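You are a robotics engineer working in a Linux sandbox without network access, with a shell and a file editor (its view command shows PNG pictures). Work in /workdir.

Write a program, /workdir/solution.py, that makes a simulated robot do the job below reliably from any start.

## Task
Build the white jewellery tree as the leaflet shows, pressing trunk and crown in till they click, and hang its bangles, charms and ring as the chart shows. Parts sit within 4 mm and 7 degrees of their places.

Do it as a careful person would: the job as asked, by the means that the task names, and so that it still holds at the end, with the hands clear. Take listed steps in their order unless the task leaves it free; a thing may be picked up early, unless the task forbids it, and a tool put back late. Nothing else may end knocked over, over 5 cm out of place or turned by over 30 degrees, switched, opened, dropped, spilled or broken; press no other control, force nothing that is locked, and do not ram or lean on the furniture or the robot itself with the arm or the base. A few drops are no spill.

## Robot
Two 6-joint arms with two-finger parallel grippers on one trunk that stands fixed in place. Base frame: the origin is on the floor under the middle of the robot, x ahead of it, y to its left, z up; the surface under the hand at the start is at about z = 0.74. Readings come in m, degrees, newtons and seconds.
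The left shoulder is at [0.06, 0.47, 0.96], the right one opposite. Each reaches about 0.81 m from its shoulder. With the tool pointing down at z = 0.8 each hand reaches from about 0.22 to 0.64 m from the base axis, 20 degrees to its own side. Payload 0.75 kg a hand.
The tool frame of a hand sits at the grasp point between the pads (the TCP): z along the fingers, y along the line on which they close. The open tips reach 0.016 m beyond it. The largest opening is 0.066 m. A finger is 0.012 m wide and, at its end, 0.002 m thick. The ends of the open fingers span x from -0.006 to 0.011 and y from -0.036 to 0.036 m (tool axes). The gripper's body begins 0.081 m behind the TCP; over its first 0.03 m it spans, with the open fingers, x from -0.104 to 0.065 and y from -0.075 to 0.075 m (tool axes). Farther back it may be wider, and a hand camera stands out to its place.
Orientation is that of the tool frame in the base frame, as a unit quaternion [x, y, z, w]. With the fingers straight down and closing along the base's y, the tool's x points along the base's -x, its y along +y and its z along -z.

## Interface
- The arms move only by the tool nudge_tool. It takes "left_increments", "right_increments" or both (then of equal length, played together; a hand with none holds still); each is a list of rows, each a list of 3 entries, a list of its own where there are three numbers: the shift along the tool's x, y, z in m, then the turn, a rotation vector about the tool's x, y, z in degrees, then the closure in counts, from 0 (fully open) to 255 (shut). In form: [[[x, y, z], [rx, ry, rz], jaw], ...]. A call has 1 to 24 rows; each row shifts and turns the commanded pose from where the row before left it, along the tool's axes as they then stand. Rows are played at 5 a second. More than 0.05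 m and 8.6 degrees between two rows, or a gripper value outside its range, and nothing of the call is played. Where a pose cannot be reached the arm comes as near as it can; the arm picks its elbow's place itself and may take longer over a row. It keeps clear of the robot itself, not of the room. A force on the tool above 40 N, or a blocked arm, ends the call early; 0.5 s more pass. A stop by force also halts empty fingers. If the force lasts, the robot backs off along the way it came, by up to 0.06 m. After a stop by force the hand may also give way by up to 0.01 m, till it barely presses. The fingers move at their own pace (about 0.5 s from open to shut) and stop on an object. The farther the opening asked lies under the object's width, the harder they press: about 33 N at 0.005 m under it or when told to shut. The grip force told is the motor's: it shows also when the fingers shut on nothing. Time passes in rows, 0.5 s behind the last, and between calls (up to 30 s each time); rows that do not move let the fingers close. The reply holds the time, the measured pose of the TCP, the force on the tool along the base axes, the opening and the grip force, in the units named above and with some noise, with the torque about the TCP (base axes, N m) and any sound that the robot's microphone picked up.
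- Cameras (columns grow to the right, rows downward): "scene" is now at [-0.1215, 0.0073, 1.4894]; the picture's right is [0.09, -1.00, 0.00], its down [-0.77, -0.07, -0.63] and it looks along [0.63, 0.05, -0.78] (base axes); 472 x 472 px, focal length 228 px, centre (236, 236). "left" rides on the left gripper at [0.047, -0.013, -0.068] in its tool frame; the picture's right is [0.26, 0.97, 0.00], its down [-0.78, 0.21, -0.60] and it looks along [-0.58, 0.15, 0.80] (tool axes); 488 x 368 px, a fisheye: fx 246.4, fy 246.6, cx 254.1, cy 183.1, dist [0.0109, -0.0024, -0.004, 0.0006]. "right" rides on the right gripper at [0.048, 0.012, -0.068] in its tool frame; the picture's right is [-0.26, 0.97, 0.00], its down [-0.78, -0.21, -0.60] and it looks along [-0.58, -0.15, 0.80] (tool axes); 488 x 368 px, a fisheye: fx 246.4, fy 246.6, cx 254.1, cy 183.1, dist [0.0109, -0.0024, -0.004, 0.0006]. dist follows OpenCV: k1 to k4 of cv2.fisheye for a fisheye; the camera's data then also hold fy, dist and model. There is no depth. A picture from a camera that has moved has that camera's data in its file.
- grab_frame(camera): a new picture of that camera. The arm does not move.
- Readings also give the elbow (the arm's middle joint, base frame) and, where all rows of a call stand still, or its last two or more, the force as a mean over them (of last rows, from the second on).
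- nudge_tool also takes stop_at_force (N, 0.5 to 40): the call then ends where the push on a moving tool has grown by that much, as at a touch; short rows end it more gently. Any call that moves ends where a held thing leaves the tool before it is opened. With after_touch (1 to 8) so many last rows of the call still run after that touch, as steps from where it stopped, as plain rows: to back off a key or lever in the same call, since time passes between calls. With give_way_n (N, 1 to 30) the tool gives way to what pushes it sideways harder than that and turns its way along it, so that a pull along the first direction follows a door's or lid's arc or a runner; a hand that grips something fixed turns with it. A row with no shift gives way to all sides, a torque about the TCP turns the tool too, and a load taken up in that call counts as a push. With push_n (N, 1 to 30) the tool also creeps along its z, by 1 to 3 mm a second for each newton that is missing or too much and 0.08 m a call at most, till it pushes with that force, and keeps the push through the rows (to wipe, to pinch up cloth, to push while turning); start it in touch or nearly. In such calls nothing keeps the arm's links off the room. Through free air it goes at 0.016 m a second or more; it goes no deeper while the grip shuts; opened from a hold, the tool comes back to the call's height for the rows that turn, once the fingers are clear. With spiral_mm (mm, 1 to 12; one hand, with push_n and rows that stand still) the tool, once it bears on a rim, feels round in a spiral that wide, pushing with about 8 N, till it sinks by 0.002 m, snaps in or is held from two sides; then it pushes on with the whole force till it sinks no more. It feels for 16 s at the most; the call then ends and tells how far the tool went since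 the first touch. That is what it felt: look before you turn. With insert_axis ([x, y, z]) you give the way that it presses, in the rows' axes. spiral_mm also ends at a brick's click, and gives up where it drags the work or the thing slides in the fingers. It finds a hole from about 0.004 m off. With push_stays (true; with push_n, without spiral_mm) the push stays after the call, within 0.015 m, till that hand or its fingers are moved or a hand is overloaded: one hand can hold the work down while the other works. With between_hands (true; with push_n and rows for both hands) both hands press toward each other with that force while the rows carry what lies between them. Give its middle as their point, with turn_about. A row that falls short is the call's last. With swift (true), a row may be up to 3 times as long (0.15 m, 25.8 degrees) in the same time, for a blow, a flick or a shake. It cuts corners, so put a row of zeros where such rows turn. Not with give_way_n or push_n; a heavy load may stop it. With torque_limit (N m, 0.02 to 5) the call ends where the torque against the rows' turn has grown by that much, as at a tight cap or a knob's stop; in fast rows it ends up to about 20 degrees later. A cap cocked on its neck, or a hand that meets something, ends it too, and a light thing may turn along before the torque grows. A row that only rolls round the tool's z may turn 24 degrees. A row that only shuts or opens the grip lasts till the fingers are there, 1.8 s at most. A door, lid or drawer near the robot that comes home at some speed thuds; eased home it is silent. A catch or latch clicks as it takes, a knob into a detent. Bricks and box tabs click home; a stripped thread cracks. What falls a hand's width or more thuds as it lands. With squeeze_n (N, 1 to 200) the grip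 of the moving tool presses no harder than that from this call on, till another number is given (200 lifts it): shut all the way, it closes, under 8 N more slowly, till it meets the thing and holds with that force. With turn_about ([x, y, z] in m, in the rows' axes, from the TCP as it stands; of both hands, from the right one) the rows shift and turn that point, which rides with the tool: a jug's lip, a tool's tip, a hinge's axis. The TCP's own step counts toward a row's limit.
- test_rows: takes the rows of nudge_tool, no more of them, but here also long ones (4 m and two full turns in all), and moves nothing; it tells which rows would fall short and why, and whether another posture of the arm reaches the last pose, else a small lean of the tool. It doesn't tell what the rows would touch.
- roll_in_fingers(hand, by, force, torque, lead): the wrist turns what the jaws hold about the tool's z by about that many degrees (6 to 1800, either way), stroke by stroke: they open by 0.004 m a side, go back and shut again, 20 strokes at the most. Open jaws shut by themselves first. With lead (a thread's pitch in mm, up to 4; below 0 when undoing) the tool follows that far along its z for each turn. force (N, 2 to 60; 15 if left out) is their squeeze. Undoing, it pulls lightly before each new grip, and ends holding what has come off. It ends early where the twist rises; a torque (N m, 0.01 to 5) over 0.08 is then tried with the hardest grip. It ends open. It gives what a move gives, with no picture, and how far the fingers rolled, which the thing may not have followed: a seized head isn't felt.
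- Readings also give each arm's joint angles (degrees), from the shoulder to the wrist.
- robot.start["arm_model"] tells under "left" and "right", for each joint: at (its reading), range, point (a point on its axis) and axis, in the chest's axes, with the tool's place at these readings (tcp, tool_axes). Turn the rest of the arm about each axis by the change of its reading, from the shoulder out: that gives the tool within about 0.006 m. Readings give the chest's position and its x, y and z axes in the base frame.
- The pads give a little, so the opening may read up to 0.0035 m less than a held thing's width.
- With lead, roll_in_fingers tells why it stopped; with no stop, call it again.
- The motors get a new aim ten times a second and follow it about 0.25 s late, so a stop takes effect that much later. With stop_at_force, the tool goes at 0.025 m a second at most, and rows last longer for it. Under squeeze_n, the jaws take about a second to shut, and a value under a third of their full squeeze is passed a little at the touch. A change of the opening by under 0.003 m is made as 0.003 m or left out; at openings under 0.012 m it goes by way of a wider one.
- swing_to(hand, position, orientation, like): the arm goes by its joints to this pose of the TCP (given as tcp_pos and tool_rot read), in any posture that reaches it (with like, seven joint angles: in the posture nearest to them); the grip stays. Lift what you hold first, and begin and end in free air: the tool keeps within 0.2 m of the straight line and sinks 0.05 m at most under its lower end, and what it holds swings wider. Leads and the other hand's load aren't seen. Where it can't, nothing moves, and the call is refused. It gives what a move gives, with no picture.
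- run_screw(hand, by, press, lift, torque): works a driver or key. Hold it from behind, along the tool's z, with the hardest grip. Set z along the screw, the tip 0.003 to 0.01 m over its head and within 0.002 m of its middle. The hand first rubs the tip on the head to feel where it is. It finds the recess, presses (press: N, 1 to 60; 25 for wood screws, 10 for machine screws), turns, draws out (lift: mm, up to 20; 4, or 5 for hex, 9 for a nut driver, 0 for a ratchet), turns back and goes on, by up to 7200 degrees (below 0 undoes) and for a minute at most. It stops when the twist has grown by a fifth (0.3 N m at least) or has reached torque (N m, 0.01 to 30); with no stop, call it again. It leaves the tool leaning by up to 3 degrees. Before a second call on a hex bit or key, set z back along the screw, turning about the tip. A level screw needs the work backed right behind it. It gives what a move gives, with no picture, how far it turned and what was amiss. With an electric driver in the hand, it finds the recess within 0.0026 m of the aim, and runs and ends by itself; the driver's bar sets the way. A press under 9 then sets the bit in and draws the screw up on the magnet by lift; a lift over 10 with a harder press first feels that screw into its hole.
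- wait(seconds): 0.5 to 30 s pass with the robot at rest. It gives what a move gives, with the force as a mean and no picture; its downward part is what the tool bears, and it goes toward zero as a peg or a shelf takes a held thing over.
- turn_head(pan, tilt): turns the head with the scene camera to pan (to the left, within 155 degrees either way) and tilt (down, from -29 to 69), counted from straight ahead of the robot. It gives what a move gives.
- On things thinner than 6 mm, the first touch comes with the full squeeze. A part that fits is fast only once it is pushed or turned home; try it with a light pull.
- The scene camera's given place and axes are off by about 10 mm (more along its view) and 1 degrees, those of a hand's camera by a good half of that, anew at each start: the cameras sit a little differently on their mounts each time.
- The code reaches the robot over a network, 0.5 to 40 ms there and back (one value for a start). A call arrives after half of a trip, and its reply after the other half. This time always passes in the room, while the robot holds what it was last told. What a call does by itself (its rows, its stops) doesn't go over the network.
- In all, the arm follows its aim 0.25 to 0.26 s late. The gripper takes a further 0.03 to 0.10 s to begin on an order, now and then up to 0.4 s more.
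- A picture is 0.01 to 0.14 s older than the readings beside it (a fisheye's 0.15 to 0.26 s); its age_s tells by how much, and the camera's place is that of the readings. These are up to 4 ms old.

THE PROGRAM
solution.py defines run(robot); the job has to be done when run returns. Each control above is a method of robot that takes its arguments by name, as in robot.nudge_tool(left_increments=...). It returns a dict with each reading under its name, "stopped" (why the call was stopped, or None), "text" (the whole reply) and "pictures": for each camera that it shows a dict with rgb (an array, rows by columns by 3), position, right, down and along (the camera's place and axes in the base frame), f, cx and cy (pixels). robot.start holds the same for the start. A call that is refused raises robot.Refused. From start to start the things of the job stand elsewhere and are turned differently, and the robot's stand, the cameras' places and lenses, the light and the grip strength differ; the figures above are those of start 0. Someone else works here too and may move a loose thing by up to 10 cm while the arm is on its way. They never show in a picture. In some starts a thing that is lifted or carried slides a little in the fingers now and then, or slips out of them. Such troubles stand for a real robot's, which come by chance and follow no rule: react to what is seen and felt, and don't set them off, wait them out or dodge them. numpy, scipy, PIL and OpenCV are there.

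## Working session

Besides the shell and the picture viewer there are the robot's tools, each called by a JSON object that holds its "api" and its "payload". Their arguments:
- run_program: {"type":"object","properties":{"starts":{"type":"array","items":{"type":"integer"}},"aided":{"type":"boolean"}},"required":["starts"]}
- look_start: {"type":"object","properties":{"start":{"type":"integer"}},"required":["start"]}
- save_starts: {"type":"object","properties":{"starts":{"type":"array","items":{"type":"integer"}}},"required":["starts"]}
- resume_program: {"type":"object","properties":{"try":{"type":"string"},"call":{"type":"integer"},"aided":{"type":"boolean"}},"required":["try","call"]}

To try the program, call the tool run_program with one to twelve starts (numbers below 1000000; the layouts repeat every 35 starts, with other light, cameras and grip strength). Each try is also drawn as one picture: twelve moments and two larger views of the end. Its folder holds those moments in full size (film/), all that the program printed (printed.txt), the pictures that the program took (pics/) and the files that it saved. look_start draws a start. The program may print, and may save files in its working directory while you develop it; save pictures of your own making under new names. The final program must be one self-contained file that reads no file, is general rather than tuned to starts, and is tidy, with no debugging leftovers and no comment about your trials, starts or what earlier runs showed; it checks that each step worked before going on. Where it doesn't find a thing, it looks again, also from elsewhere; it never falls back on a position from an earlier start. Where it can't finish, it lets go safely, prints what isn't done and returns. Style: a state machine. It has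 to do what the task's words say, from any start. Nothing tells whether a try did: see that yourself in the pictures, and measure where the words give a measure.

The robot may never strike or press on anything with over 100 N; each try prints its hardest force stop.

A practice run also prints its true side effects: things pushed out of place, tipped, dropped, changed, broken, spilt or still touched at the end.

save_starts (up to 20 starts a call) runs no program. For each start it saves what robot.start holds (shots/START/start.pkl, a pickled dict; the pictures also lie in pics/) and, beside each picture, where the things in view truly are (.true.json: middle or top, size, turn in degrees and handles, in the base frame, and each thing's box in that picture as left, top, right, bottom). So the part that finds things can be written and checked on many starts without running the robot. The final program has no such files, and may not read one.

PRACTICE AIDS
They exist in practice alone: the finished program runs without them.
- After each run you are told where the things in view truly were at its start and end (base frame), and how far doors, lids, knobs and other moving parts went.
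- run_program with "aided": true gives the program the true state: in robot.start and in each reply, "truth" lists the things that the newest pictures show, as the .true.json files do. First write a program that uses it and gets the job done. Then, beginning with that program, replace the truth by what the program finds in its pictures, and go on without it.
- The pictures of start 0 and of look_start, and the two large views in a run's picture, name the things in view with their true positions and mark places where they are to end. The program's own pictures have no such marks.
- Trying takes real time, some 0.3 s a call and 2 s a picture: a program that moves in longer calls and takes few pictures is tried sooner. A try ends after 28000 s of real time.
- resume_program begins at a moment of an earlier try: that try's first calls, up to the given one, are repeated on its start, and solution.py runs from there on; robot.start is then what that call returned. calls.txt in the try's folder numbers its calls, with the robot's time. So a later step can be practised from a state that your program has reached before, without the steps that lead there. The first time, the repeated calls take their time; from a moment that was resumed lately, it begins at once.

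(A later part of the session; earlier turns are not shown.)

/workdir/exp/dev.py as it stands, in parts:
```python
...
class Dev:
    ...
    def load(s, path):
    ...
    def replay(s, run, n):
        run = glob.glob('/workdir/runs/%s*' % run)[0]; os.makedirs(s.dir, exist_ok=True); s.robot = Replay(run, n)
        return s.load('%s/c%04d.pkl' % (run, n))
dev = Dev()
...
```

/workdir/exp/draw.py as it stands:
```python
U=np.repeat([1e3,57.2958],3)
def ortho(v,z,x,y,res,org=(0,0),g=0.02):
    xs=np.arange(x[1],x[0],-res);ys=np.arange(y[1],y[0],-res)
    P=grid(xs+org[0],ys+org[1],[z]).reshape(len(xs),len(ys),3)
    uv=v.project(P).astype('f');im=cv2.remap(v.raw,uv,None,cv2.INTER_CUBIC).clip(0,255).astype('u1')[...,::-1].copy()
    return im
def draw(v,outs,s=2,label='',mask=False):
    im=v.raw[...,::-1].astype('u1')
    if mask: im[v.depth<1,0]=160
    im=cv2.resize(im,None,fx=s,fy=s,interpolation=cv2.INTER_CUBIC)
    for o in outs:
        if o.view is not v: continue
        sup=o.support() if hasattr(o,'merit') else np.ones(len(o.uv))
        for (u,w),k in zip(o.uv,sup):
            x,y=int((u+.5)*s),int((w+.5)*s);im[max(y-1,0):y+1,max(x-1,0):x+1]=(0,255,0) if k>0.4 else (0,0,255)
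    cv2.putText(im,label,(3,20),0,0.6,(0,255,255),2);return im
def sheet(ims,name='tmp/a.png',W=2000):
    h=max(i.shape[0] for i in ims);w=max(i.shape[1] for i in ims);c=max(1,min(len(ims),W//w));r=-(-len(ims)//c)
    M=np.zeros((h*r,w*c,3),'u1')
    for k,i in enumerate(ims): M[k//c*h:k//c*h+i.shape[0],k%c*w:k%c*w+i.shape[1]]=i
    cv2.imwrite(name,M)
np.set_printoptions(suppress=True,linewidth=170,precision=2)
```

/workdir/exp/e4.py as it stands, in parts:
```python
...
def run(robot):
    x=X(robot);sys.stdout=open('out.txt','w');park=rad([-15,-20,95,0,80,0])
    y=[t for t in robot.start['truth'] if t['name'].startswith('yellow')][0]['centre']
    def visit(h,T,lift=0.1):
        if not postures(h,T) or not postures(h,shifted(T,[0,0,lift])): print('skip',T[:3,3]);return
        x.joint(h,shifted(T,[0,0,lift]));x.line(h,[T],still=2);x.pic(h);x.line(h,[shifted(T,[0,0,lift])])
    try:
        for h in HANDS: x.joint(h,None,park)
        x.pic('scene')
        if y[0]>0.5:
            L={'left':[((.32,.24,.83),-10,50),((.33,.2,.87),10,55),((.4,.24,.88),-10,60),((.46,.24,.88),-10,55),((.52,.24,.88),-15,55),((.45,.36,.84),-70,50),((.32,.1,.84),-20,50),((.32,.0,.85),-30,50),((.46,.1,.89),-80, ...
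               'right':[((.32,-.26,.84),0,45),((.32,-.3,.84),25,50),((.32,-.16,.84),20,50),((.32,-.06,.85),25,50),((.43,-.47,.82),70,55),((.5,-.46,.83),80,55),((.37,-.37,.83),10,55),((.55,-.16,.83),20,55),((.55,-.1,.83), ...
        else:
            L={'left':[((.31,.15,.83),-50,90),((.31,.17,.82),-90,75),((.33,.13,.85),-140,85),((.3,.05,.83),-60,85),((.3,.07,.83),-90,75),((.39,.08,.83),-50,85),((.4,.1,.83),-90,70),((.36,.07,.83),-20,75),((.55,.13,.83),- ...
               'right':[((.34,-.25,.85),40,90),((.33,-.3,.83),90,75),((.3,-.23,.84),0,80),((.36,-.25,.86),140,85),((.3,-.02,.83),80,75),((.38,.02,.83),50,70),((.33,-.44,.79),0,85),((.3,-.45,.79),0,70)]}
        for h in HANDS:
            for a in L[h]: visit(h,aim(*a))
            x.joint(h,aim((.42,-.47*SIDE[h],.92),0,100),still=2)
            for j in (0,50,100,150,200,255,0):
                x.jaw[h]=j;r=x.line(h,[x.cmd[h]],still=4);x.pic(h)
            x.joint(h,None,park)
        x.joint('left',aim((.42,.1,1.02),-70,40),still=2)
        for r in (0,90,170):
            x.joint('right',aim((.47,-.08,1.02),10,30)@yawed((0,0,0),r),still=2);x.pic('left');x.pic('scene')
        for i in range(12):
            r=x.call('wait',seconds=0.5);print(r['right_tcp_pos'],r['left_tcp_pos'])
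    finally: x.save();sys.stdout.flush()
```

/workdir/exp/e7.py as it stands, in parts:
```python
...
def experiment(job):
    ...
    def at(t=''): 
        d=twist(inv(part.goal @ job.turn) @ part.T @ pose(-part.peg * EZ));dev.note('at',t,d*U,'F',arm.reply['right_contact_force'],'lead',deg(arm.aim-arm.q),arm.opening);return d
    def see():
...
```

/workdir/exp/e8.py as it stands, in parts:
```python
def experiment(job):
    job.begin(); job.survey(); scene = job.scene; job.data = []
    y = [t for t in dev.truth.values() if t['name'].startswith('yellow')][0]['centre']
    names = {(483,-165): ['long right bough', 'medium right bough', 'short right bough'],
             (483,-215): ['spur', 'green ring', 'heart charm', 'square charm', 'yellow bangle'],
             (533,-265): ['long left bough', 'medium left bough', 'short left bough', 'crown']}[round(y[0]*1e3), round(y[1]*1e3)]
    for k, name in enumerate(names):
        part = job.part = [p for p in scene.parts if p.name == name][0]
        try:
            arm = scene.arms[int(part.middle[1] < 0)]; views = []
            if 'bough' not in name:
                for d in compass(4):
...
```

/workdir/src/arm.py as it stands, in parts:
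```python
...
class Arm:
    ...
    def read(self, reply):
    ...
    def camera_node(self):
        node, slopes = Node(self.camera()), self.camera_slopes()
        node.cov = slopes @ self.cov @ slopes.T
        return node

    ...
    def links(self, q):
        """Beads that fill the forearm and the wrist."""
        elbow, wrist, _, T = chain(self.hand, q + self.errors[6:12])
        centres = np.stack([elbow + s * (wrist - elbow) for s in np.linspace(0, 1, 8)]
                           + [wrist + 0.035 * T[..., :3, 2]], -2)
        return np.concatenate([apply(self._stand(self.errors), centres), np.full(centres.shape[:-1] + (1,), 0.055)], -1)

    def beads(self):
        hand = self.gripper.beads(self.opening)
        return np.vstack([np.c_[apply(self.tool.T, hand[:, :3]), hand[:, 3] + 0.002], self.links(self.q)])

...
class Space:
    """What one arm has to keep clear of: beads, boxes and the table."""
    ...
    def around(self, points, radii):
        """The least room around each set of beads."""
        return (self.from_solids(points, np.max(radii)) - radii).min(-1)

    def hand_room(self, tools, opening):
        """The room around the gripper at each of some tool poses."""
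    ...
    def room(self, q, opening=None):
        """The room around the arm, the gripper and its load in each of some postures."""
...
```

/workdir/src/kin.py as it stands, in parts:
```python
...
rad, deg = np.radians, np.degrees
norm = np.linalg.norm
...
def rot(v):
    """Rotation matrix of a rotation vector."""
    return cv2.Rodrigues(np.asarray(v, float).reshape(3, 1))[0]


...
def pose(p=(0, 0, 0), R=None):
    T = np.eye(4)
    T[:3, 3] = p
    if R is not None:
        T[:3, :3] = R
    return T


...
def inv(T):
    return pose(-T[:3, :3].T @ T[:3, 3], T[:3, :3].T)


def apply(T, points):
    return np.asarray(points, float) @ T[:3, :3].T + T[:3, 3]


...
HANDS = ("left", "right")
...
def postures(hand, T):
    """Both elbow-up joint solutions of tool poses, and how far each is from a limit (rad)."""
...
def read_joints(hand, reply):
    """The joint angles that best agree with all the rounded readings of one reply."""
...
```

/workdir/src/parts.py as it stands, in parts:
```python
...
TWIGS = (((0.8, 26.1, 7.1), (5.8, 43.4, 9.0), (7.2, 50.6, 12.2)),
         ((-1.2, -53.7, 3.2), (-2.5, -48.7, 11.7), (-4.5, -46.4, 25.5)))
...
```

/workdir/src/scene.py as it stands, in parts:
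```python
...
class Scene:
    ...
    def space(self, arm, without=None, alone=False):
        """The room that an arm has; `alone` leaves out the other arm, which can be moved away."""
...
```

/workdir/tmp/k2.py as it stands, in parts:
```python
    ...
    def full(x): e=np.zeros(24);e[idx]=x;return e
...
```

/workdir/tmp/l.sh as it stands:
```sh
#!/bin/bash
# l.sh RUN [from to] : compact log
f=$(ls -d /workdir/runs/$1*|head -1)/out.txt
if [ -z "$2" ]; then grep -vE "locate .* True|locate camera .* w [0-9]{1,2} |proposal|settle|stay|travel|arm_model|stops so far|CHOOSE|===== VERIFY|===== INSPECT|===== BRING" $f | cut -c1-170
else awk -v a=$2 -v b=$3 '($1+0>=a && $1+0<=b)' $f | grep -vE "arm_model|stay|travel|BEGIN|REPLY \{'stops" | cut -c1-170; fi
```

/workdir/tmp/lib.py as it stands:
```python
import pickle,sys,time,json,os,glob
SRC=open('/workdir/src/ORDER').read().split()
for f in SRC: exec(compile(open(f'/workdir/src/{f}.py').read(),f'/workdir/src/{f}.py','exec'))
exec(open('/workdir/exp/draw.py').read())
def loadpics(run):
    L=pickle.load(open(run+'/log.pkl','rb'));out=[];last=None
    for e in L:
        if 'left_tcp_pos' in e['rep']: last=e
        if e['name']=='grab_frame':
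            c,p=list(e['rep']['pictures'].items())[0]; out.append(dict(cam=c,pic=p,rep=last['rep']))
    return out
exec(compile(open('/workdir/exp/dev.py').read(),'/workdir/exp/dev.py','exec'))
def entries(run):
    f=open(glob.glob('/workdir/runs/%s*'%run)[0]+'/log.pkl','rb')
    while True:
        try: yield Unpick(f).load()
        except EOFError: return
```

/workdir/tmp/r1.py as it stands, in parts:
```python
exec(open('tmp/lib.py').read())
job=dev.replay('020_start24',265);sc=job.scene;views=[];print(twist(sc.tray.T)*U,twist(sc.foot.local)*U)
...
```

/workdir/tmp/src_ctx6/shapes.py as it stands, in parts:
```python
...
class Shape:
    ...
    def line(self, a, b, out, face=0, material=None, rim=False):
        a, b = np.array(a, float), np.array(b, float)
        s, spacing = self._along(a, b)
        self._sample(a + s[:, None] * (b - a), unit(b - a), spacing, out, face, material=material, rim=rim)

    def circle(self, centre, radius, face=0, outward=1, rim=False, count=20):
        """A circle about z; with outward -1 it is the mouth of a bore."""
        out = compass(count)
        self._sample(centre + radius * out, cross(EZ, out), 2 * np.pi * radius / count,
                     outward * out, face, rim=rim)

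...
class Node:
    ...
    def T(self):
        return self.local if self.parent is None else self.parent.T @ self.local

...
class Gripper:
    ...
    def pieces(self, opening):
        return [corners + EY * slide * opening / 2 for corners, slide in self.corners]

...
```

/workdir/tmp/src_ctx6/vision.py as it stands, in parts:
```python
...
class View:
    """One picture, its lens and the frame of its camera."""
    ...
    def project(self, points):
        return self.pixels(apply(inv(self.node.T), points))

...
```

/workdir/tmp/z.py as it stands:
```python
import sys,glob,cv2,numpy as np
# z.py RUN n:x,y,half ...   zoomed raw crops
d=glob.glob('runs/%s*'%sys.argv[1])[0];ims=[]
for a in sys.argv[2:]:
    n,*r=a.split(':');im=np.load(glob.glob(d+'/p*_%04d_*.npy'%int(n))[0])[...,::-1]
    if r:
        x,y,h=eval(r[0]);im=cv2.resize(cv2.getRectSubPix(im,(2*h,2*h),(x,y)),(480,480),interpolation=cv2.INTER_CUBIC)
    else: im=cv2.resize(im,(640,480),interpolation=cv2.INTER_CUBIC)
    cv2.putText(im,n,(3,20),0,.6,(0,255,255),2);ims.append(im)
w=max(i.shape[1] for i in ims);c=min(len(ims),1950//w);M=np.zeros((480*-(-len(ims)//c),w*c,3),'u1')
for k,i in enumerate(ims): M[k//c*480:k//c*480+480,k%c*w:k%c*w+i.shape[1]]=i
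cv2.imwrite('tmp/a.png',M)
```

```bash
cd /workdir; tmp/l.sh 022_start38 1438 1486 | cut -c1-200
```

```text
1438 1912.2 locate camera blur 0.7 share 0.73 w 285 fill 0.94 True  [-0.38 -0.7  -0.21  0.02  0.09  0.11] [0.38 0.36 0.27 0.06 0.07 0.08]
1438 1912.2 locate orange bangle blur 6.8 share 0.64 w 131 fill 0.75 True  [-0.06  0.33  0.81 -0.09  0.45 -0.  ] [0.22 0.25 0.26 0.2  0.26 8.  ]
1438 1912.2 VERIFY orange bangle True True [-0.53  0.7   0.06] [ -0.06   0.53   0.7  -15.09   0.44  -0.06]
1438 1912.2 ===== CHOOSE orange bangle wall 2646 cpu 234
1438 1912.2 ===== PICK blue bangle wall 2646 cpu 234
1438 1912.2 plan right (0.7, 0) home
1441 1921.7 locate camera blur 0.7 share 0.86 w 357 fill 1.00 True  [-0.   -0.33 -0.   -0.06 -0.02  0.07] [0.17 0.24 0.12 0.06 0.04 0.03]
1441 1921.7 locate blue bangle blur 1.8 share 0.41 w 47 fill 0.63 True  [ 1.16  0.21 -0.35  1.26 -1.05 -0.  ] [0.31 0.8  0.21 0.42 0.31 2.24]
1443 1923.7 locate camera blur 0.4 share 0.84 w 304 fill 0.99 True  [-0.   -0.12 -0.    0.04 -0.04 -0.01] [0.16 0.19 0.09 0.05 0.04 0.03]
1443 1923.7 locate blue bangle blur 2.3 share 0.42 w 51 fill 0.62 True  [ 0.03  0.7  -0.96  2.39 -0.38 -0.  ] [0.27 0.71 0.17 0.33 0.25 2.45]
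1445 1926.1 settle right [-0.12  0.76 -1.85  0.    0.13  0.05] step [0.03 0.23 0.  ] got [0.03 0.26 0.01] lead [ 0.05 -0.28 -0.24  0.24 -0.2  -0.22] [0. 0. 0.]
1446 1927.7 grip right 0.0112 0.012 31.9 [-8.19 30.42  0.  ]
1446 1927.7 ===== DRAW blue bangle wall 2656 cpu 236
1448 1930.5 rose [ 1.4   0.44 43.68] [1.4, 0.2, -0.4]
1448 1930.5 ===== INSPECT blue bangle wall 2659 cpu 236
1449 1930.5 locate camera blur 0.5 share 0.81 w 397 fill 0.96 True  [-0.1  -0.14  0.01 -0.01 -0.03  0.05] [0.16 0.21 0.11 0.06 0.03 0.03]
1449 1930.5 locate blue bangle blur 6.1 share 0.52 w 44 fill 0.61 True  [-0.22  0.39  2.48 -2.3   0.94  0.08] [0.2  0.55 0.14 0.19 0.33 3.21]
1449 1930.5 place cost 0.5
1449 1930.5 ===== BRING blue bangle wall 2659 cpu 236
1456 1948.8 ===== HANG blue bangle wall 2674 cpu 236
1457 1948.8 locate camera blur 1.0 share 0.00 w 1 fill 1.00 False  [ 0.03  0.04  0.01 -0.   -0.    0.01] [0.55 0.54 0.48 0.15 0.15 0.15]
1458 1948.8 locate camera blur 0.8 share 0.74 w 451 fill 0.97 True  [ 0.34 -0.57  0.12 -0.02  0.02  0.06] [0.42 0.43 0.28 0.06 0.06 0.06]
1458 1948.8 locate blue bangle blur 1.6 share 0.57 w 99 fill 0.53 True  [-0.15 -0.64 -0.41  0.27 -0.51 -0.4 ] [0.16 0.36 0.11 0.16 0.27 1.63]
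1458 1948.8 at [ 2.04 76.33 49.37]
1460 1950.3 locate camera blur 0.5 share 0.00 w 2 fill 1.00 False  [-0.03 -0.02  0.02 -0.   -0.   -0.01] [0.41 0.37 0.33 0.14 0.14 0.12]
1461 1950.3 locate camera blur 0.3 share 0.74 w 451 fill 0.98 True  [ 0.04 -0.18  0.21 -0.04 -0.02  0.02] [0.31 0.35 0.21 0.05 0.05 0.04]
1461 1950.3 locate blue bangle blur 1.6 share 0.56 w 99 fill 0.56 True  [-0.06 -0.26 -0.05 -0.04 -0.07 -0.15] [0.15 0.34 0.11 0.16 0.27 1.61]
1461 1950.3 at [ 1.82 78.03 46.64]
1463 1952.7 locate camera blur 0.6 share 0.60 w 128 fill 0.97 True  [ 0.08 -0.18 -0.03 -0.02 -0.02  0.01] [0.4  0.37 0.34 0.14 0.13 0.11]
1464 1952.7 locate camera blur 0.3 share 0.72 w 453 fill 0.98 True  [ 0.05 -0.11  0.09 -0.   -0.03 -0.  ] [0.27 0.31 0.19 0.05 0.04 0.04]
1464 1952.7 locate blue bangle blur 1.7 share 0.56 w 93 fill 0.51 True  [-0.17 -0.13  0.01  0.01  0.15 -0.09] [0.15 0.34 0.12 0.18 0.28 1.6 ]
1464 1952.7 at [ 1.26 41.91 41.16]
1466 1956.4 settle right [-24.94  31.94 -13.51  -1.25   0.26   2.44] step [3.63 0.98 0.  ] got [ 0.32  0.17 -0.13] lead [ 4.19  1.04 -0.69  0.45  0.6  -2.56] [1. 1. 0.]
1467 1957.3 settle right [-24.1   33.52 -11.33  -0.93   0.13   2.98] step [3.36 0.84 0.  ] got [ 0.01  0.11 -0.13] lead [ 4.26  1.11 -0.56  0.67  0.73 -3.16] [2. 2. 0.]
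1468 1958.2 settle right [-24.09  33.12 -10.24  -0.85   0.03   2.96] step [3.36 0.76 0.  ] got [-0.03  0.13 -0.32] lead [ 4.34  1.16 -0.24 -0.69  0.67 -1.63] [3. 3. 0.]
1469 1959.2 settle right [-23.87  32.73  -8.06  -0.43  -0.29   2.82] step [3.39 0.66 0.  ] got [ 0.01  0.14 -0.03] lead [ 4.38  1.21 -0.21  0.59  0.49 -2.42] [4. 4. 0.]
1470 1960.1 settle right [-24.49  32.35  -8.07  -0.3   -0.07   2.75] step [3.42 0.55 0.  ] got [ 0.    0.12 -0.04] lead [ 4.45  1.26 -0.17 -0.19  0.33 -2.19] [5. 5. 0.]
1471 1960.1 locate camera blur 0.9 share 0.71 w 44 fill 0.99 True  [ 0.08  0.03 -0.01  0.01 -0.02  0.02] [0.42 0.38 0.37 0.14 0.14 0.12]
1472 1960.1 locate camera blur 0.4 share 0.74 w 437 fill 0.98 True  [ 0.15 -0.09  0.24  0.    0.02  0.04] [0.3  0.33 0.22 0.05 0.05 0.05]
1472 1960.1 locate blue bangle blur 1.6 share 0.56 w 94 fill 0.50 True  [ 0.19  0.24  0.03  0.06 -0.17  0.33] [0.15 0.34 0.11 0.16 0.26 1.6 ]
1472 1960.1 at [-9.28 38.83 27.88]
1474 1963.7 settle right [-24.61  31.06 -14.87  -2.04   0.1    3.12] step [2.92 0.54 1.2 ] got [-0.06  0.2   1.  ] lead [ 4.24  0.97  0.46 -0.66  1.17 -2.25] [1. 0. 0.]
1475 1964.6 settle right [-22.11  30.14  -5.65  -0.77   0.09   2.28] step [3.01 0.43 0.  ] got [3.35 1.1  0.36] lead [ 0.97  0.16  0.1  -0.29  0.54 -0.23] [0. 0. 0.]
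1476 1965.5 settle right [ 4.33 -2.46 11.02  1.07 -0.15 -0.51] step [-0.64 -0.76  0.  ] got [-0.47 -0.32  0.28] lead [-0.05 -2.69 -0.18 -0.15  0.17  0.06] [0. 0. 0.]
1477 1966.5 settle right [ 2.33 -1.34  7.81  0.31 -0.13 -0.62] step [-0.23 -0.47  0.  ] got [-0.3  -0.41  0.14] lead [ 0.   -2.81 -0.32  0.8  -0.02 -0.8 ] [0. 0. 0.]
1477 1966.5 ===== RELEASE blue bangle wall 2709 cpu 238
1481 1971.8 ===== VERIFY blue bangle wall 2713 cpu 238
1482 1971.8 locate camera blur 0.5 share 0.78 w 249 fill 0.98 True  [ 0.01 -0.06 -0.04 -0.01  0.    0.03] [0.36 0.39 0.28 0.06 0.06 0.06]
1483 1971.8 locate camera blur 0.8 share 0.65 w 153 fill 0.98 True  [-0.24  0.32 -0.24  0.02  0.    0.02] [0.45 0.43 0.41 0.13 0.14 0.12]
1483 1971.8 locate blue bangle blur 8.4 share 0.51 w 74 fill 0.53 True  [-1.03  3.09 -2.82  1.16  0.13  0.  ] [0.27 0.65 0.33 0.23 0.29 8.  ]
1483 1971.8 VERIFY blue bangle True True [3.09 2.82 1.03] [-1.03  3.09 -2.82  1.16  0.13  0.  ]
1483 1971.8 ===== CHOOSE blue bangle wall 2715 cpu 239
1483 1971.8 ===== PICK square charm wall 2715 cpu 239
1483 1971.8 plan right (13.5, 1) home
1484 1976.2 REPLY {'heard': 'thud, thud'}
1485 1976.2 locate camera blur 0.7 share 0.75 w 279 fill 0.94 True  [-0.18 -0.92 -0.05 -0.19  0.01  0.03] [0.25 0.28 0.23 0.07 0.06 0.06]
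1485 1976.2 locate square charm blur 1.8 share 0.55 w 43 fill 0.90 True  [-0.31  0.   -0.05  0.86  0.29 -0.18] [0.84 0.59 0.18 0.43 0.46 1.63]
```

```bash
cd /workdir; python3 tmp/z.py 022_start38 1463 1464 1471 1472 1482 1483
```

```text
(no output)
```

View /workdir/tmp/a.png

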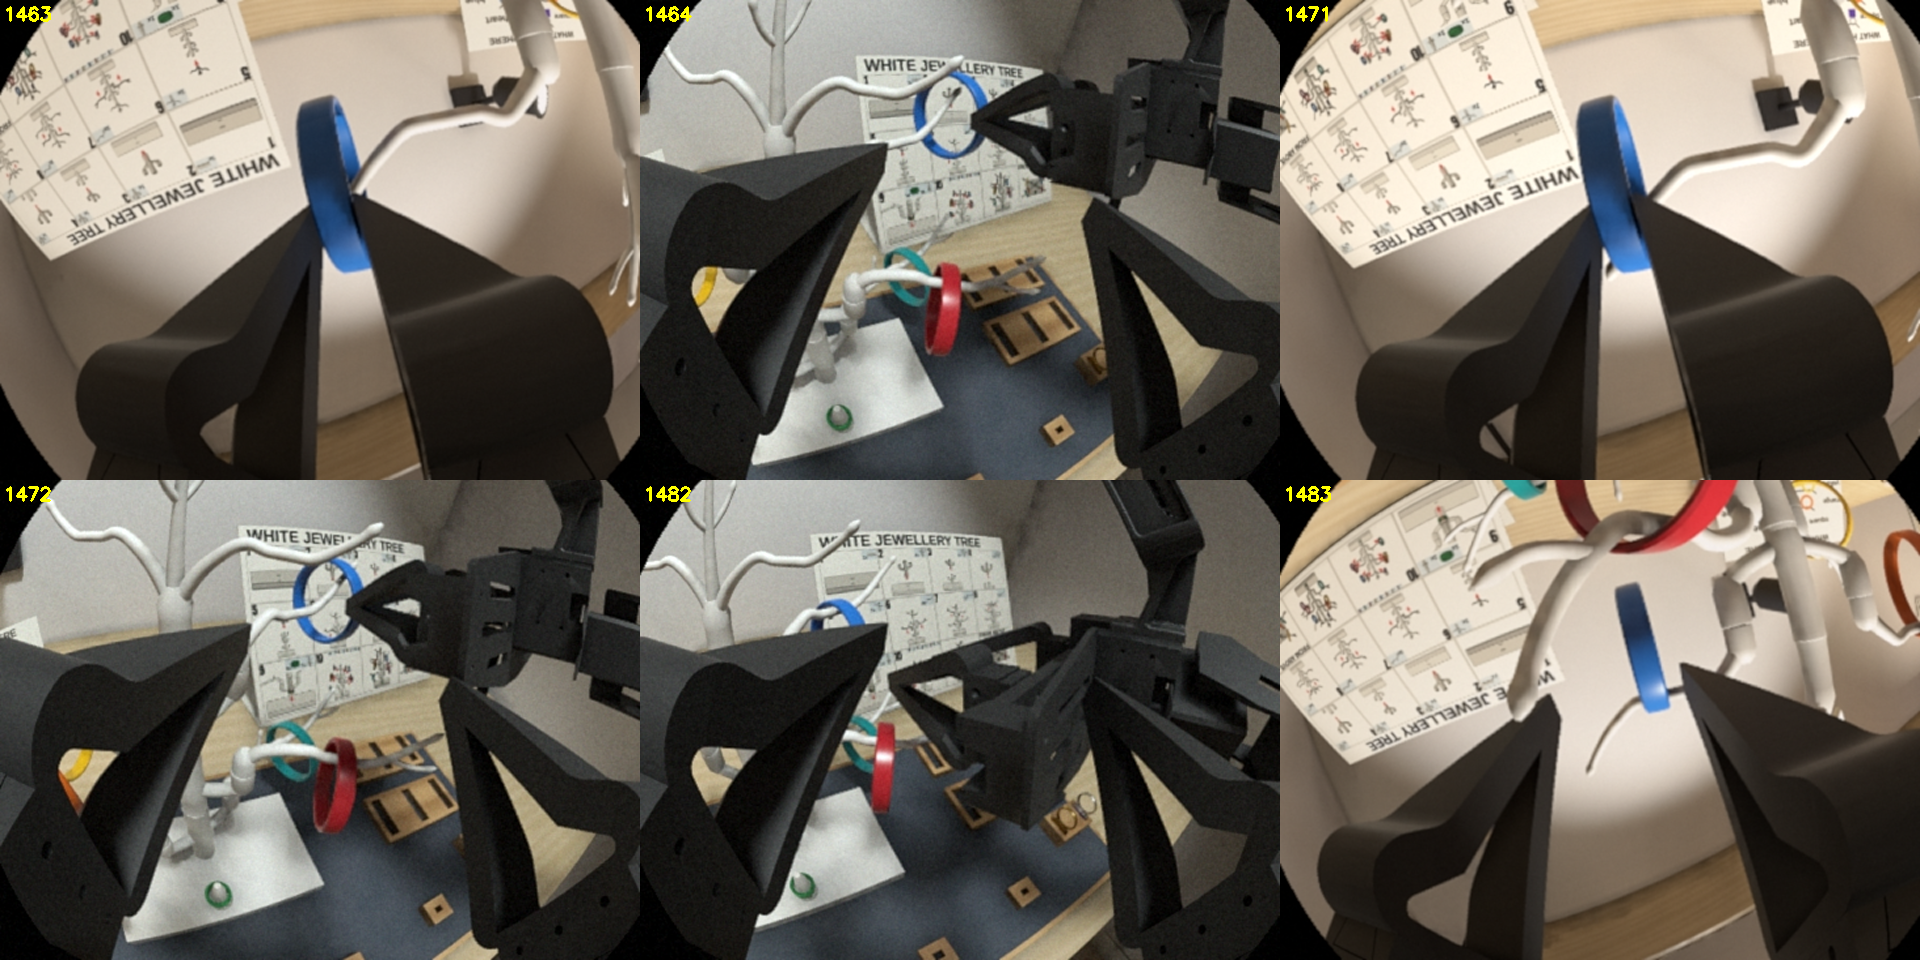

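```bash
cd /workdir; cat > tmp/g1.py <<'E'
exec(open('tmp/lib.py').read())
job=dev.replay('022_start38',1456);sc=job.scene;part=job.part
R=[a for a in sc.arms if a.hand=='right'][0];L=R.other
ims=[]
for e in entries('022_start38'):
    if e['n']<1456: continue
    if e['n']>1484: break
    r=e['rep']
    if 'right_tcp_pos' in r and e['name']!='grab_frame':
        R.read(r);L.read(r)
        sp=sc.space(R,part,alone=True);sp2=Space(R,L.beads(),[])
        lk=R.links(R.q)
        print(e['n'],'hand %.1f'%(1e3*sp.hand_room(R.tool.T[None],R.opening)[0]),'links %.1f'%(1e3*sp.around(lk[None,:,:3],lk[None,:,3])[0]),'other %.1f'%(1e3*sp2.room(R.q[None])[0]),r['right_contact_force'],r['left_contact_force'],r['right_ft_torque'],deg(R.q).round(1))
        if e['n'] in(1465,1470,1477,1481):
            b=[p for p in sc.parts if p.name=='medium right bough'][0]
            print('  bough tips in tool',apply(inv(R.tool.T)@b.T,np.array([b.spine[-1],b.dip+TWIGS[0][-1],b.spine[-4]])/1e3).round(4)*1e3)
    elif e['n'] in (1472,1482):
        v=View(r['pictures']['left'],L.camera_node(),L.balance);im=cv2.resize(v.raw[...,::-1].copy(),None,fx=2,fy=2)
        im=np.uint8(255*(im/255)**.6)
        for c in R.gripper.pieces(R.opening):
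            uv=v.project(apply(R.tool.T,c))*2;cv2.polylines(im,[cv2.convexHull(np.int32(uv))],True,(0,255,255),1)
        ims.append(im)
cv2.imwrite('tmp/a.png',np.hstack(ims))
E
export OMP_NUM_THREADS=1 OPENBLAS_NUM_THREADS=1; python3 tmp/g1.py
```

```text
1456 hand 26.2 links 135.8 other 30.0 [0.9, 0.5, -1.0] [-2.8, 3.7, -2.2] [-0.07, 0.0, -0.16] [ 40.5  22.7  86.9  96.2 -19.3 -87.1]
1459 hand 26.8 links 136.9 other 30.0 [0.6, 1.7, 2.7] [-1.5, 3.2, -1.9] [-0.04, -0.04, -0.22] [ 40.1  22.8  87.2  95.6 -18.6 -86.7]
1462 hand 18.7 links 136.8 other -1.1 [-8.5, -8.5, 0.5] [-1.4, 2.1, -0.6] [0.07, 0.02, 0.27] [ 44.1  25.4  83.8  98.5 -22.  -88.6]
1465 hand 8.4 links 145.2 other -4.9 [-0.3, -24.4, 6.7] [-2.7, 11.7, -2.5] [0.84, 0.92, 1.9] [ 45.3  29.2  79.2  98.4 -26.4 -85.3]
  bough tips in tool [[ 78.1   6.9 -64. ]
 [100.3  10.8 -62.9]
 [ 96.3  22.6 -42.5]]
1466 hand 9.1 links 144.9 other -4.9 [0.8, -27.3, 8.4] [-4.8, 14.8, -5.4] [0.98, 1.15, 1.98] [ 45.6  29.4  79.1  99.2 -27.7 -86. ]
1467 hand 8.7 links 145.2 other -4.9 [1.9, -25.1, 9.5] [-6.3, 15.1, -6.4] [0.87, 1.22, 1.63] [ 45.6  29.5  79.   99.7 -27.7 -86.5]
1468 hand 8.3 links 145.6 other -4.8 [0.8, -27.4, 9.6] [-5.0, 17.0, -6.3] [1.0, 1.27, 1.92] [ 45.6  29.6  78.6 101.6 -27.6 -88.8]
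1469 hand 7.4 links 146.0 other -4.8 [5.1, -21.5, 11.4] [-6.2, 17.6, -7.4] [0.96, 1.41, 1.68] [ 45.6  29.7  78.6 100.8 -27.6 -88.4]
1470 hand 6.1 links 146.3 other -4.8 [2.6, -25.6, 11.9] [-6.1, 17.6, -6.8] [1.06, 1.34, 2.01] [ 45.6  29.9  78.6 102.3 -27.7 -89. ]
  bough tips in tool [[ 71.9   6.6 -63.8]
 [ 93.9  10.6 -62.2]
 [ 89.3  22.8 -42.1]]
1473 hand -6.9 links 148.4 other -4.5 [9.9, -17.1, 11.0] [-8.7, 20.7, -6.5] [0.96, 1.14, 1.59] [ 45.5  30.5  81.3  88.9 -26.3 -72.6]
1474 hand -10.4 links 149.1 other -4.6 [12.8, -16.1, 10.1] [-9.4, 19.9, -5.7] [0.98, 1.15, 1.51] [ 45.5  30.7  82.3  87.7 -25.5 -73.3]
1475 hand 3.0 links 143.2 other -23.4 [-0.6, -5.4, 5.3] [-2.7, 4.5, -1.7] [0.07, -0.21, -0.39] [ 48.8  31.8  82.7  87.8 -25.1 -75.7]
1476 hand 5.6 links 143.6 other -22.1 [7.6, 9.4, -3.6] [-2.1, 4.1, -1.9] [-0.02, -0.05, -0.21] [ 48.3  31.5  83.   86.1 -24.2 -73.4]
1477 hand 7.1 links 143.4 other -25.0 [9.5, 10.8, -3.6] [-1.4, 2.5, -1.3] [-0.03, -0.04, -0.29] [ 48.   31.1  83.1  83.8 -24.1 -70.9]
  bough tips in tool [[ 40.3 -18.5 -63.9]
 [ 62.2 -13.9 -62.6]
 [ 57.9  -4.1 -41.3]]
1478 hand 8.0 links 142.9 other -24.4 [3.8, 0.7, -1.5] [-3.1, 3.5, -1.4] [-0.04, 0.03, 0.01] [ 48.1  31.   83.2  84.3 -24.  -71.2]
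1479 hand 9.2 links 142.7 other -24.2 [6.1, 4.9, 0.7] [-2.1, 2.3, -1.5] [0.04, 0.12, 0.03] [ 48.2  31.   83.2  83.1 -24.1 -70. ]
1480 hand 10.9 links 118.8 other -23.9 [26.9, 14.9, -9.2] [-17.7, -3.9, 1.8] [-0.25, 0.53, -0.5] [ 49.9  23.8  94.7  80.2 -26.7 -64.8]
1481 hand 10.9 links 118.8 other -23.9 [11.0, 8.2, -1.6] [-14.1, -6.3, -0.6] [-0.45, 0.2, -1.07] [ 49.8  23.7  94.8  79.4 -26.6 -64. ]
  bough tips in tool [[ 26.8  -9.9 -21.4]
 [ 48.8  -5.5 -19.7]
 [ 44.1   4.7   1.4]]
1484 hand 30.0 links 98.7 other 30.0 [0.5, -0.6, 2.2] [0.4, 0.8, -0.6] [-0.15, -0.04, -0.15] [ 38.6   5.7 134.7 101.6 -23.1 -72. ]
```

View /workdir/tmp/a.png

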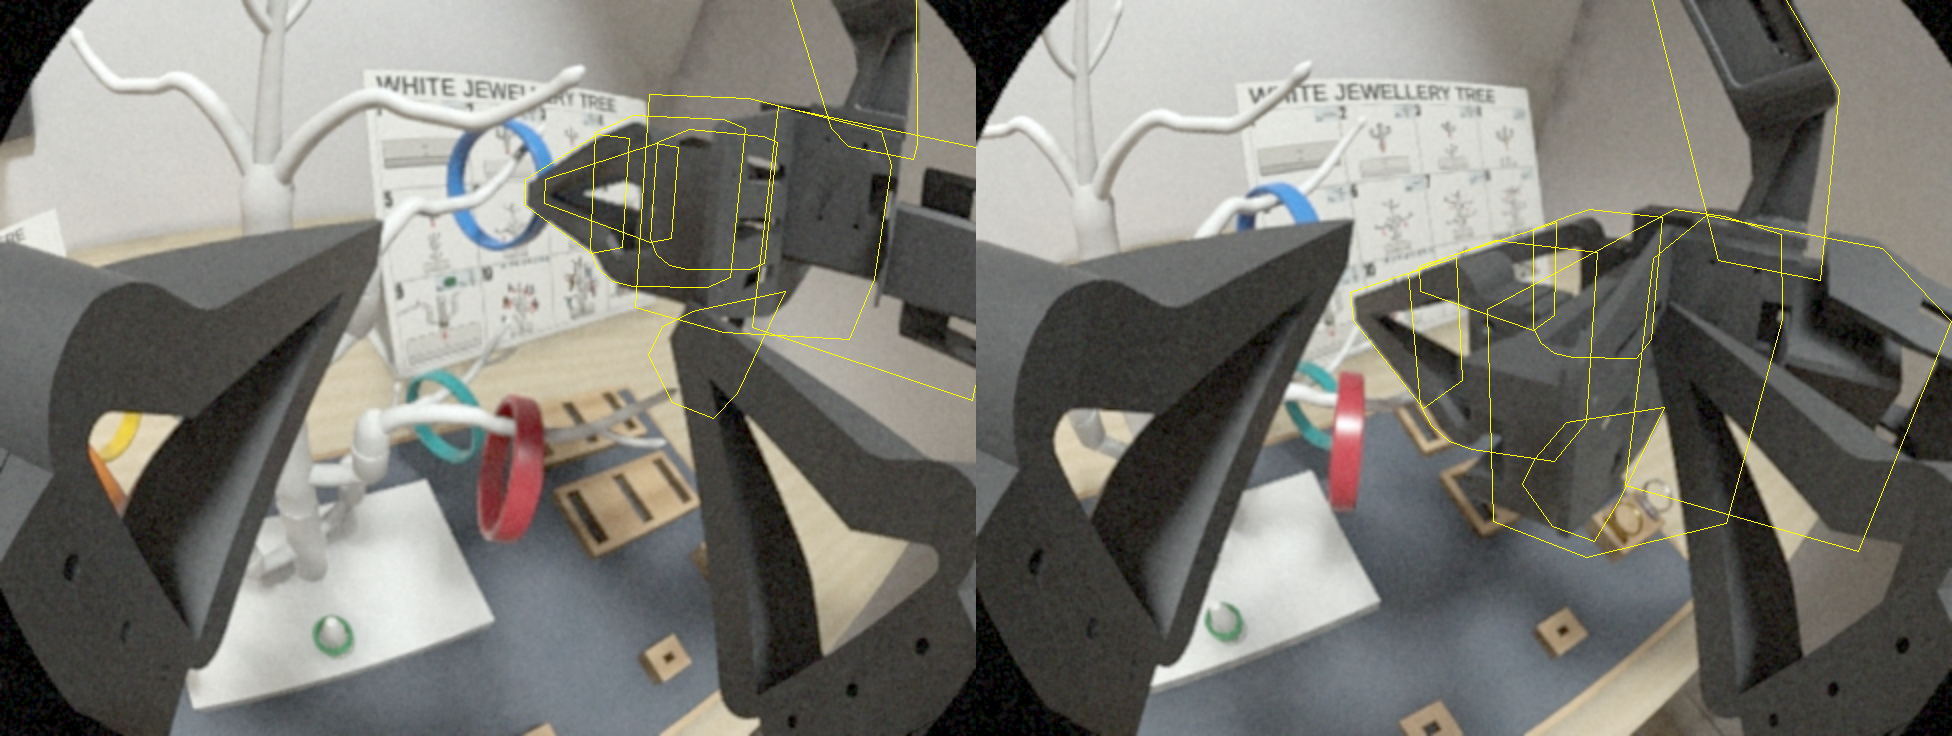

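```bash
cd /workdir; for d in runs/014_* runs/019_* runs/020_* runs/021_* runs/022_*; do echo $d $(grep "wall" $d/out.txt | tail -1); done; tail -3 runs/019_start27/out.txt | cut -c1-150; ls runs/019_start27 | grep -v "npy\|jpg" | head; cat runs/019_start27/printed.txt | tail -3; du -sh runs; df -h /workdir | tail -1; nproc; free -m
```

```text
runs/014_start13 199 279.2 end wall 325 cpu 16
runs/014_start16 334 419.4 end wall 528 cpu 33
runs/014_start6 300 400.4 end wall 514 cpu 30
runs/019_start17 66 131.2 end wall 129 cpu 8
runs/019_start18 50 93.0 end wall 94 cpu 7
runs/019_start24 72 139.0 end wall 135 cpu 9
runs/019_start27 61 112.8 end wall 114 cpu 8
runs/019_start28 74 148.7 end wall 138 cpu 8
runs/019_start4 66 132.9 end wall 130 cpu 7
runs/019_start7 77 158.8 end wall 150 cpu 9
runs/019_start8 63 125.4 end wall 121 cpu 7
runs/020_start24 358 569.8 end wall 773 cpu 73
runs/020_start28 1622 1955.4 end wall 3080 cpu 269
runs/021_start24 359 518.1 end wall 509 cpu 19
runs/022_start38 1856 2777.7 end wall 3577 cpu 316
runs/022_start45 1470 2101.7 end wall 2504 cpu 273
<run_path>.Setback: stopped in row 17 (right hand): the arm was blocked; the commanded pose is now the measured one

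  61  112.8 end wall 114 cpu 8
c0000.pkl
c0019.pkl
c0999.pkl
calls.txt
film
film.png
log.pkl
out.txt
pics
printed.txt
    raise Setback(reply["stopped"] or f"the {self.hand} arm has fallen short")
<run_path>.Setback: stopped in row 17 (right hand): the arm was blocked; the commanded pose is now the measured one

5.1G	runs
/dev/vda        252G  6.7G   75G   9% /
2
               total        used        free      shared  buff/cache   available
Mem:            3984         359        3268          13         609        3625
Swap:              0           0           0
```

```bash
cd /workdir; tmp/l.sh 022_start45 1196 1246 | grep -v "locate camera" | cut -c1-170
```

```text
1198 1677.7 ===== VERIFY orange bangle wall 2071 cpu 232
1200 1677.7 locate orange bangle blur 8.0 share 0.71 w 114 fill 0.88 True  [ 0.53 -0.65 -5.3  -7.04 14.71  0.02] [0.26 0.55 0.24 0.16 0.22 8.  ]
1200 1677.7 VERIFY orange bangle True True [ 0.13  5.3  -0.83] [ 0.53 -0.65 -5.3  -7.04 14.71  0.02]
1200 1677.7 ===== CHOOSE orange bangle wall 2072 cpu 233
1200 1677.7 ===== PICK blue bangle wall 2072 cpu 233
1200 1677.7 plan right (0.3, 0) home
1202 1683.6 locate blue bangle blur 2.0 share 0.69 w 48 fill 0.80 True  [-0.26  1.74 -0.03  0.22 -0.01  0.  ] [0.25 0.65 0.15 0.29 0.22 2.24]
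1204 1686.2 settle right [-0.68  3.21  8.48  0.54 -0.59  0.14] step [ 0.44 -1.22  0.  ] got [ 0.19 -0.96 -0.06] lead [ 0.86 -2.17 -0.27 -0.6   0.35  0.84] [0. 0. 0.]
1205 1686.2 locate blue bangle blur 2.4 share 0.67 w 53 fill 0.85 True  [ 0.08  0.91 -0.27  1.15  0.52  0.  ] [0.21 0.57 0.12 0.22 0.18 2.45]
1207 1688.5 settle right [ 1.34  2.88  4.51  0.18 -0.32 -0.02] step [ 0.28 -0.43 -0.28] got [ 0.39 -0.03 -0.1 ] lead [ 0.6  -2.19 -0.9   0.92  0.35 -0.56] [0. 1. 0.]
1208 1689.4 settle right [ 1.2   0.17  3.33  0.18 -0.08 -0.18] step [-0.1  -0.44  0.  ] got [-0.07 -0.77 -0.04] lead [ 0.24 -2.04 -0.86  0.3   0.21  0.12] [0. 0. 0.]
1209 1690.3 settle right [-0.47 -0.9  -2.66 -0.13  0.26 -0.19] step [-0.06  0.34  0.  ] got [-0.06  0.14 -0.03] lead [ 0.23 -0.06 -0.83  0.75  0.19 -0.64] [0. 0. 0.]
1210 1691.3 settle right [-1.23 -0.43 -2.1  -0.21  0.33  0.05] step [0.07 0.23 0.  ] got [ 0.25  0.46 -0.04] lead [ 0.41 -0.19 -0.78  0.94  0.24 -1.02] [0. 0. 0.]
1211 1692.2 settle right [ 0.29 -1.37  1.25 -0.05  0.13 -0.03] step [ 0.14  0.   -0.41] got [ 0.17  0.09 -0.58] lead [ 0.49 -0.29 -0.66 -0.18  0.54  0.22] [0. 0. 0.]
1212 1693.7 grip right 0.0111 0.012 33.0 [-15.75  27.28   0.  ]
1212 1693.7 ===== DRAW blue bangle wall 2085 cpu 234
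1214 1696.5 rose [-0.76 -0.61 39.77] [4.5, 3.3, -0.3]
1214 1696.5 ===== INSPECT blue bangle wall 2089 cpu 234
1215 1696.5 locate blue bangle blur 6.0 share 0.55 w 44 fill 0.61 True  [-0.15  0.79 -0.71 -3.77 -1.34  0.6 ] [0.21 0.52 0.13 0.18 0.33 3.2 ]
1215 1696.5 place cost 0.3
1215 1696.5 ===== BRING blue bangle wall 2090 cpu 235
1221 1720.8 ===== HANG blue bangle wall 2109 cpu 236
1223 1720.8 locate blue bangle blur 1.7 share 0.55 w 125 fill 0.66 True  [-0.26 -1.42 -0.2  -0.01 -0.37 -1.63] [0.18 0.3  0.09 0.16 0.2  1.63]
1223 1720.8 at [-0.76 77.76 37.05]
1226 1722.3 locate blue bangle blur 1.7 share 0.54 w 129 fill 0.67 True  [ 0.21 -0.23  0.05  0.19  0.07 -0.09] [0.17 0.27 0.09 0.16 0.19 1.59]
1226 1722.3 at [-0.34 78.4  43.37]
1228 1725.7 settle right [ 3.16 -0.74 17.52  0.73 -0.51 -0.1 ] step [-0.63 -1.31  0.  ] got [-0.5  -0.95  0.1 ] lead [-0.2  -2.78 -0.44 -0.32 -0.22 -0.07] [0. 0. 0.]
1229 1726.6 settle right [ 1.05  0.04  5.54  0.34 -0.11 -0.46] step [ 0.11  0.   -0.78] got [ 0.26 -0.03 -0.77] lead [ 0.21 -2.75 -1.09  0.03  0.19 -0.18] [0. 0. 0.]
1231 1726.6 locate blue bangle blur 1.7 share 0.55 w 123 fill 0.64 True  [ 0.11 -0.12  0.03 -0.15  0.52 -0.52] [0.18 0.29 0.1  0.18 0.21 1.58]
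1231 1726.6 at [ 0.46 46.89 39.25]
1233 1730.4 settle right [ 0.67  0.69  4.77  0.39 -0.21 -0.1 ] step [-0.34  0.    0.  ] got [-0.51 -0.02  0.01] lead [ 0.04 -2.61 -0.42 -0.21  0.26 -0.05] [0. 0. 0.]
1235 1730.4 locate blue bangle blur 1.6 share 0.54 w 113 fill 0.65 True  [-0.18 -0.62 -0.07  0.26  0.26 -0.01] [0.15 0.29 0.1  0.18 0.25 1.57]
1235 1730.4 at [ 1.25 -2.5  19.98]
1237 1733.2 settle right [ 0.14  0.02  3.42  0.07 -0.1  -0.22] step [ 0.12  0.   -0.43] got [ 0.2   0.24 -0.54] lead [ 0.31 -0.35 -1.24  0.1  -0.05 -0.4 ] [0. 0. 0.]
1238 1734.1 settle right [ 0.12  0.06  2.07 -0.08  0.01  0.11] step [-0.07  0.    0.  ] got [-0.05  0.   -0.03] lead [ 0.02 -0.36 -1.22 -0.25  0.16 -0.13] [0. 0. 0.]
1238 1734.1 ===== RELEASE blue bangle wall 2146 cpu 238
1242 1739.4 ===== VERIFY blue bangle wall 2151 cpu 238
1244 1739.4 locate blue bangle blur 7.0 share 0.05 w 120 fill 0.00 False  [-1.76 -6.67 -7.38  6.08  1.1  -0.02] [0.4  0.4  0.31 0.37 0.47 8.  ]
```

```bash
cd /workdir; awk '($1+0>=1216 && $1+0<=1237)' runs/022_start45/out.txt | grep -E "travel|stay" | cut -c1-190; cat src/kin.py | sed -n '/^def chain/,/^def postures/p' | head -60; grep -n "^SHOULDER\|^UPPER\|^JOINT\|^FORE" src/kin.py
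```

```text
1218 1706.4 stay left [ -6. -20.  95.   0.  80.   0.] [ 0.08 -1.27  0.7   0.12 -0.14 -0.36] [-1. -1.  1.] [-0.16 -2.81  0.46]
1220 1715.3 stay right [  72.53   46.21   64.   -112.9    45.69  -64.42] [ 0.28 -0.32  1.07 -0.29  0.09  0.83] [-1. -1.  1.] [ 0.22 -1.99  0.53]
1221 1720.8 stay left [  6.7   16.31  92.    69.6   84.14 102.88] [ 0.84  1.07 -0.18 -0.52 -0.22  0.03] [ 1.  1. -1.] [ 1.27  1.06 -0.73]
1224 1722.3 travel right [  72.53   46.34   64.62 -115.71   46.79  -61.74] [ 0.27 -0.17  0.49 -0.45  0.01  0.86] [-1.  1. -1.] [ 0.22 -0.1  -1.  ]
1227 1724.8 travel right [  70.05   41.47   74.24 -121.6    46.79  -54.64] [0.31 0.86 0.87 0.13 0.13 0.36] [-1. -1.  1.] [ 0.09 -1.99  0.53]
1232 1729.5 travel right [  66.82   38.43   84.9  -130.12   49.45  -42.62] [-0.03 -0.01  0.51  0.06 -0.29 -0.14] [-1. -1.  1.] [-0.15 -2.63  0.09]
1236 1732.3 travel right [  67.09   40.94   84.35 -130.61   51.48  -41.02] [-0.11  0.1   0.39 -0.56 -0.18  0.64] [ 1.  1. -1.] [ 0.33 -0.02 -1.15]
def chain(hand, q):
    """Elbow, wrist, forearm axes and tool pose for one or many sets of joint angles."""
    q, s = np.asarray(q, float), SIDE[hand]
    upper = axis_turns(2, s * q[..., 0]) @ axis_turns(1, q[..., 1])
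    elbow = SHOULDER[hand] + upper @ np.array([0.05955, 0, 0.3])
    fore = upper @ axis_turns(1, q[..., 2]) @ axis_turns(2, s * q[..., 3])
    wrist = elbow + FOREARM * fore[..., 2]
    R = fore @ axis_turns(1, q[..., 4]) @ axis_turns(2, s * q[..., 5])
    T = np.zeros(q.shape[:-1] + (4, 4))
    T[..., :3, :3], T[..., :3, 3], T[..., 3, 3] = R, wrist + HAND_LENGTH * R[..., 2], 1
    return elbow, wrist, fore, T


def forward(hand, q):
    return chain(hand, q)[3]


def postures(hand, T):
137:SHOULDER = {"left": np.array([0.06, 0.47, 0.96]), "right": np.array([0.06, -0.47, 0.96])}
138:UPPER, UPPER_LEAN = math.hypot(0.05955, 0.3), math.atan2(0.05955, 0.3)
139:FOREARM, HAND_LENGTH = 0.3, 0.1998
140:JOINT_LOW = rad([-60, -95, 26, -172, -100, -172])
141:JOINT_HIGH = rad([100, 69.5, 172, 172, 120, 172])
```

```bash
cd /workdir; cat > tmp/j1.py <<'E'
exec(open('tmp/lib.py').read())
class U2(Unpick):
    def persistent_load(s,p): return None
def ents(run):
    f=open(glob.glob('/workdir/runs/%s*'%run)[0]+'/log.pkl','rb')
    while True:
        try: yield U2(f).load()
        except EOFError: return
D={}
for run in sys.argv[1:]:
  cmd={h:None for h in HANDS};out={h:[] for h in HANDS};prev={};pa={};trav={h:0 for h in HANDS}
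  for e in ents(run):
    r=e['rep']
    if isinstance(r,str) or 'left_tcp_pos' not in r or e['name']=='grab_frame': continue
    for h in HANDS:
        q=read_joints(h,r);kind=None;nrows=0
        if e['name']=='swing_to' and e['args']['hand']==h:
            cmd[h]=pose(e['args']['position'],Rotation.from_quat(e['args']['orientation']).as_matrix());kind=1;trav[h]=0
        elif e['name']=='nudge_tool' and h+'_increments' in e['args'] and cmd[h] is not None:
            kind=0
            for s,t,j in e['args'][h+'_increments']: cmd[h]=cmd[h]@pose(s,rot(rad(np.array(t,float))));trav[h]+=norm(s);nrows+=1
        if kind is not None and not r['stopped']:
            c=postures(h,cmd[h])[0];c=q+(c-q+np.pi)%(2*np.pi)-np.pi;a=c[norm(c-q,axis=1).argmin()]
            out[h].append(np.r_[e['n'],kind,trav[h],deg(q),deg(a),deg(prev.get(h,q)),deg(pa.get(h,a)),nrows,r[h+'_contact_force']]);pa[h]=a
        prev[h]=q
  for h in HANDS: D[run,h]=np.array(out[h])
pickle.dump(D,open('tmp/j1.pkl','wb'))
E
export OMP_NUM_THREADS=1 OPENBLAS_NUM_THREADS=1; python3 tmp/j1.py 022_start45 022_start38 020_start28
cat > tmp/j2.py <<'E'
import pickle,numpy as np,cv2
D=pickle.load(open('tmp/j1.pkl','rb'))
W=1900;im=np.full((1000,W,3),255,'u1')
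for c,key in enumerate([('022_start45','right'),('022_start45','left')]):
  d=D[key]
  for j in range(3):
    y0=(3*c+j)*165+80;cv2.line(im,(0,y0),(W,y0),(200,200,200),1)
    for k,r in enumerate(d):
        x=int(k*W/len(d));e=r[9+j]-r[3+j]+(1.5 if j==1 else 0);m=r[3+j]-r[15+j]
        if r[1]: cv2.line(im,(x,y0-80),(x,y0+80),(0,200,0),1)
        cv2.circle(im,(x,int(y0-30*e)),2,(0,0,255) if m>.15 else (255,0,0) if m<-.15 else (120,120,120),-1)
cv2.imwrite('tmp/a.png',im)
E
python3 tmp/j2.py
```

```text
(no output)
```

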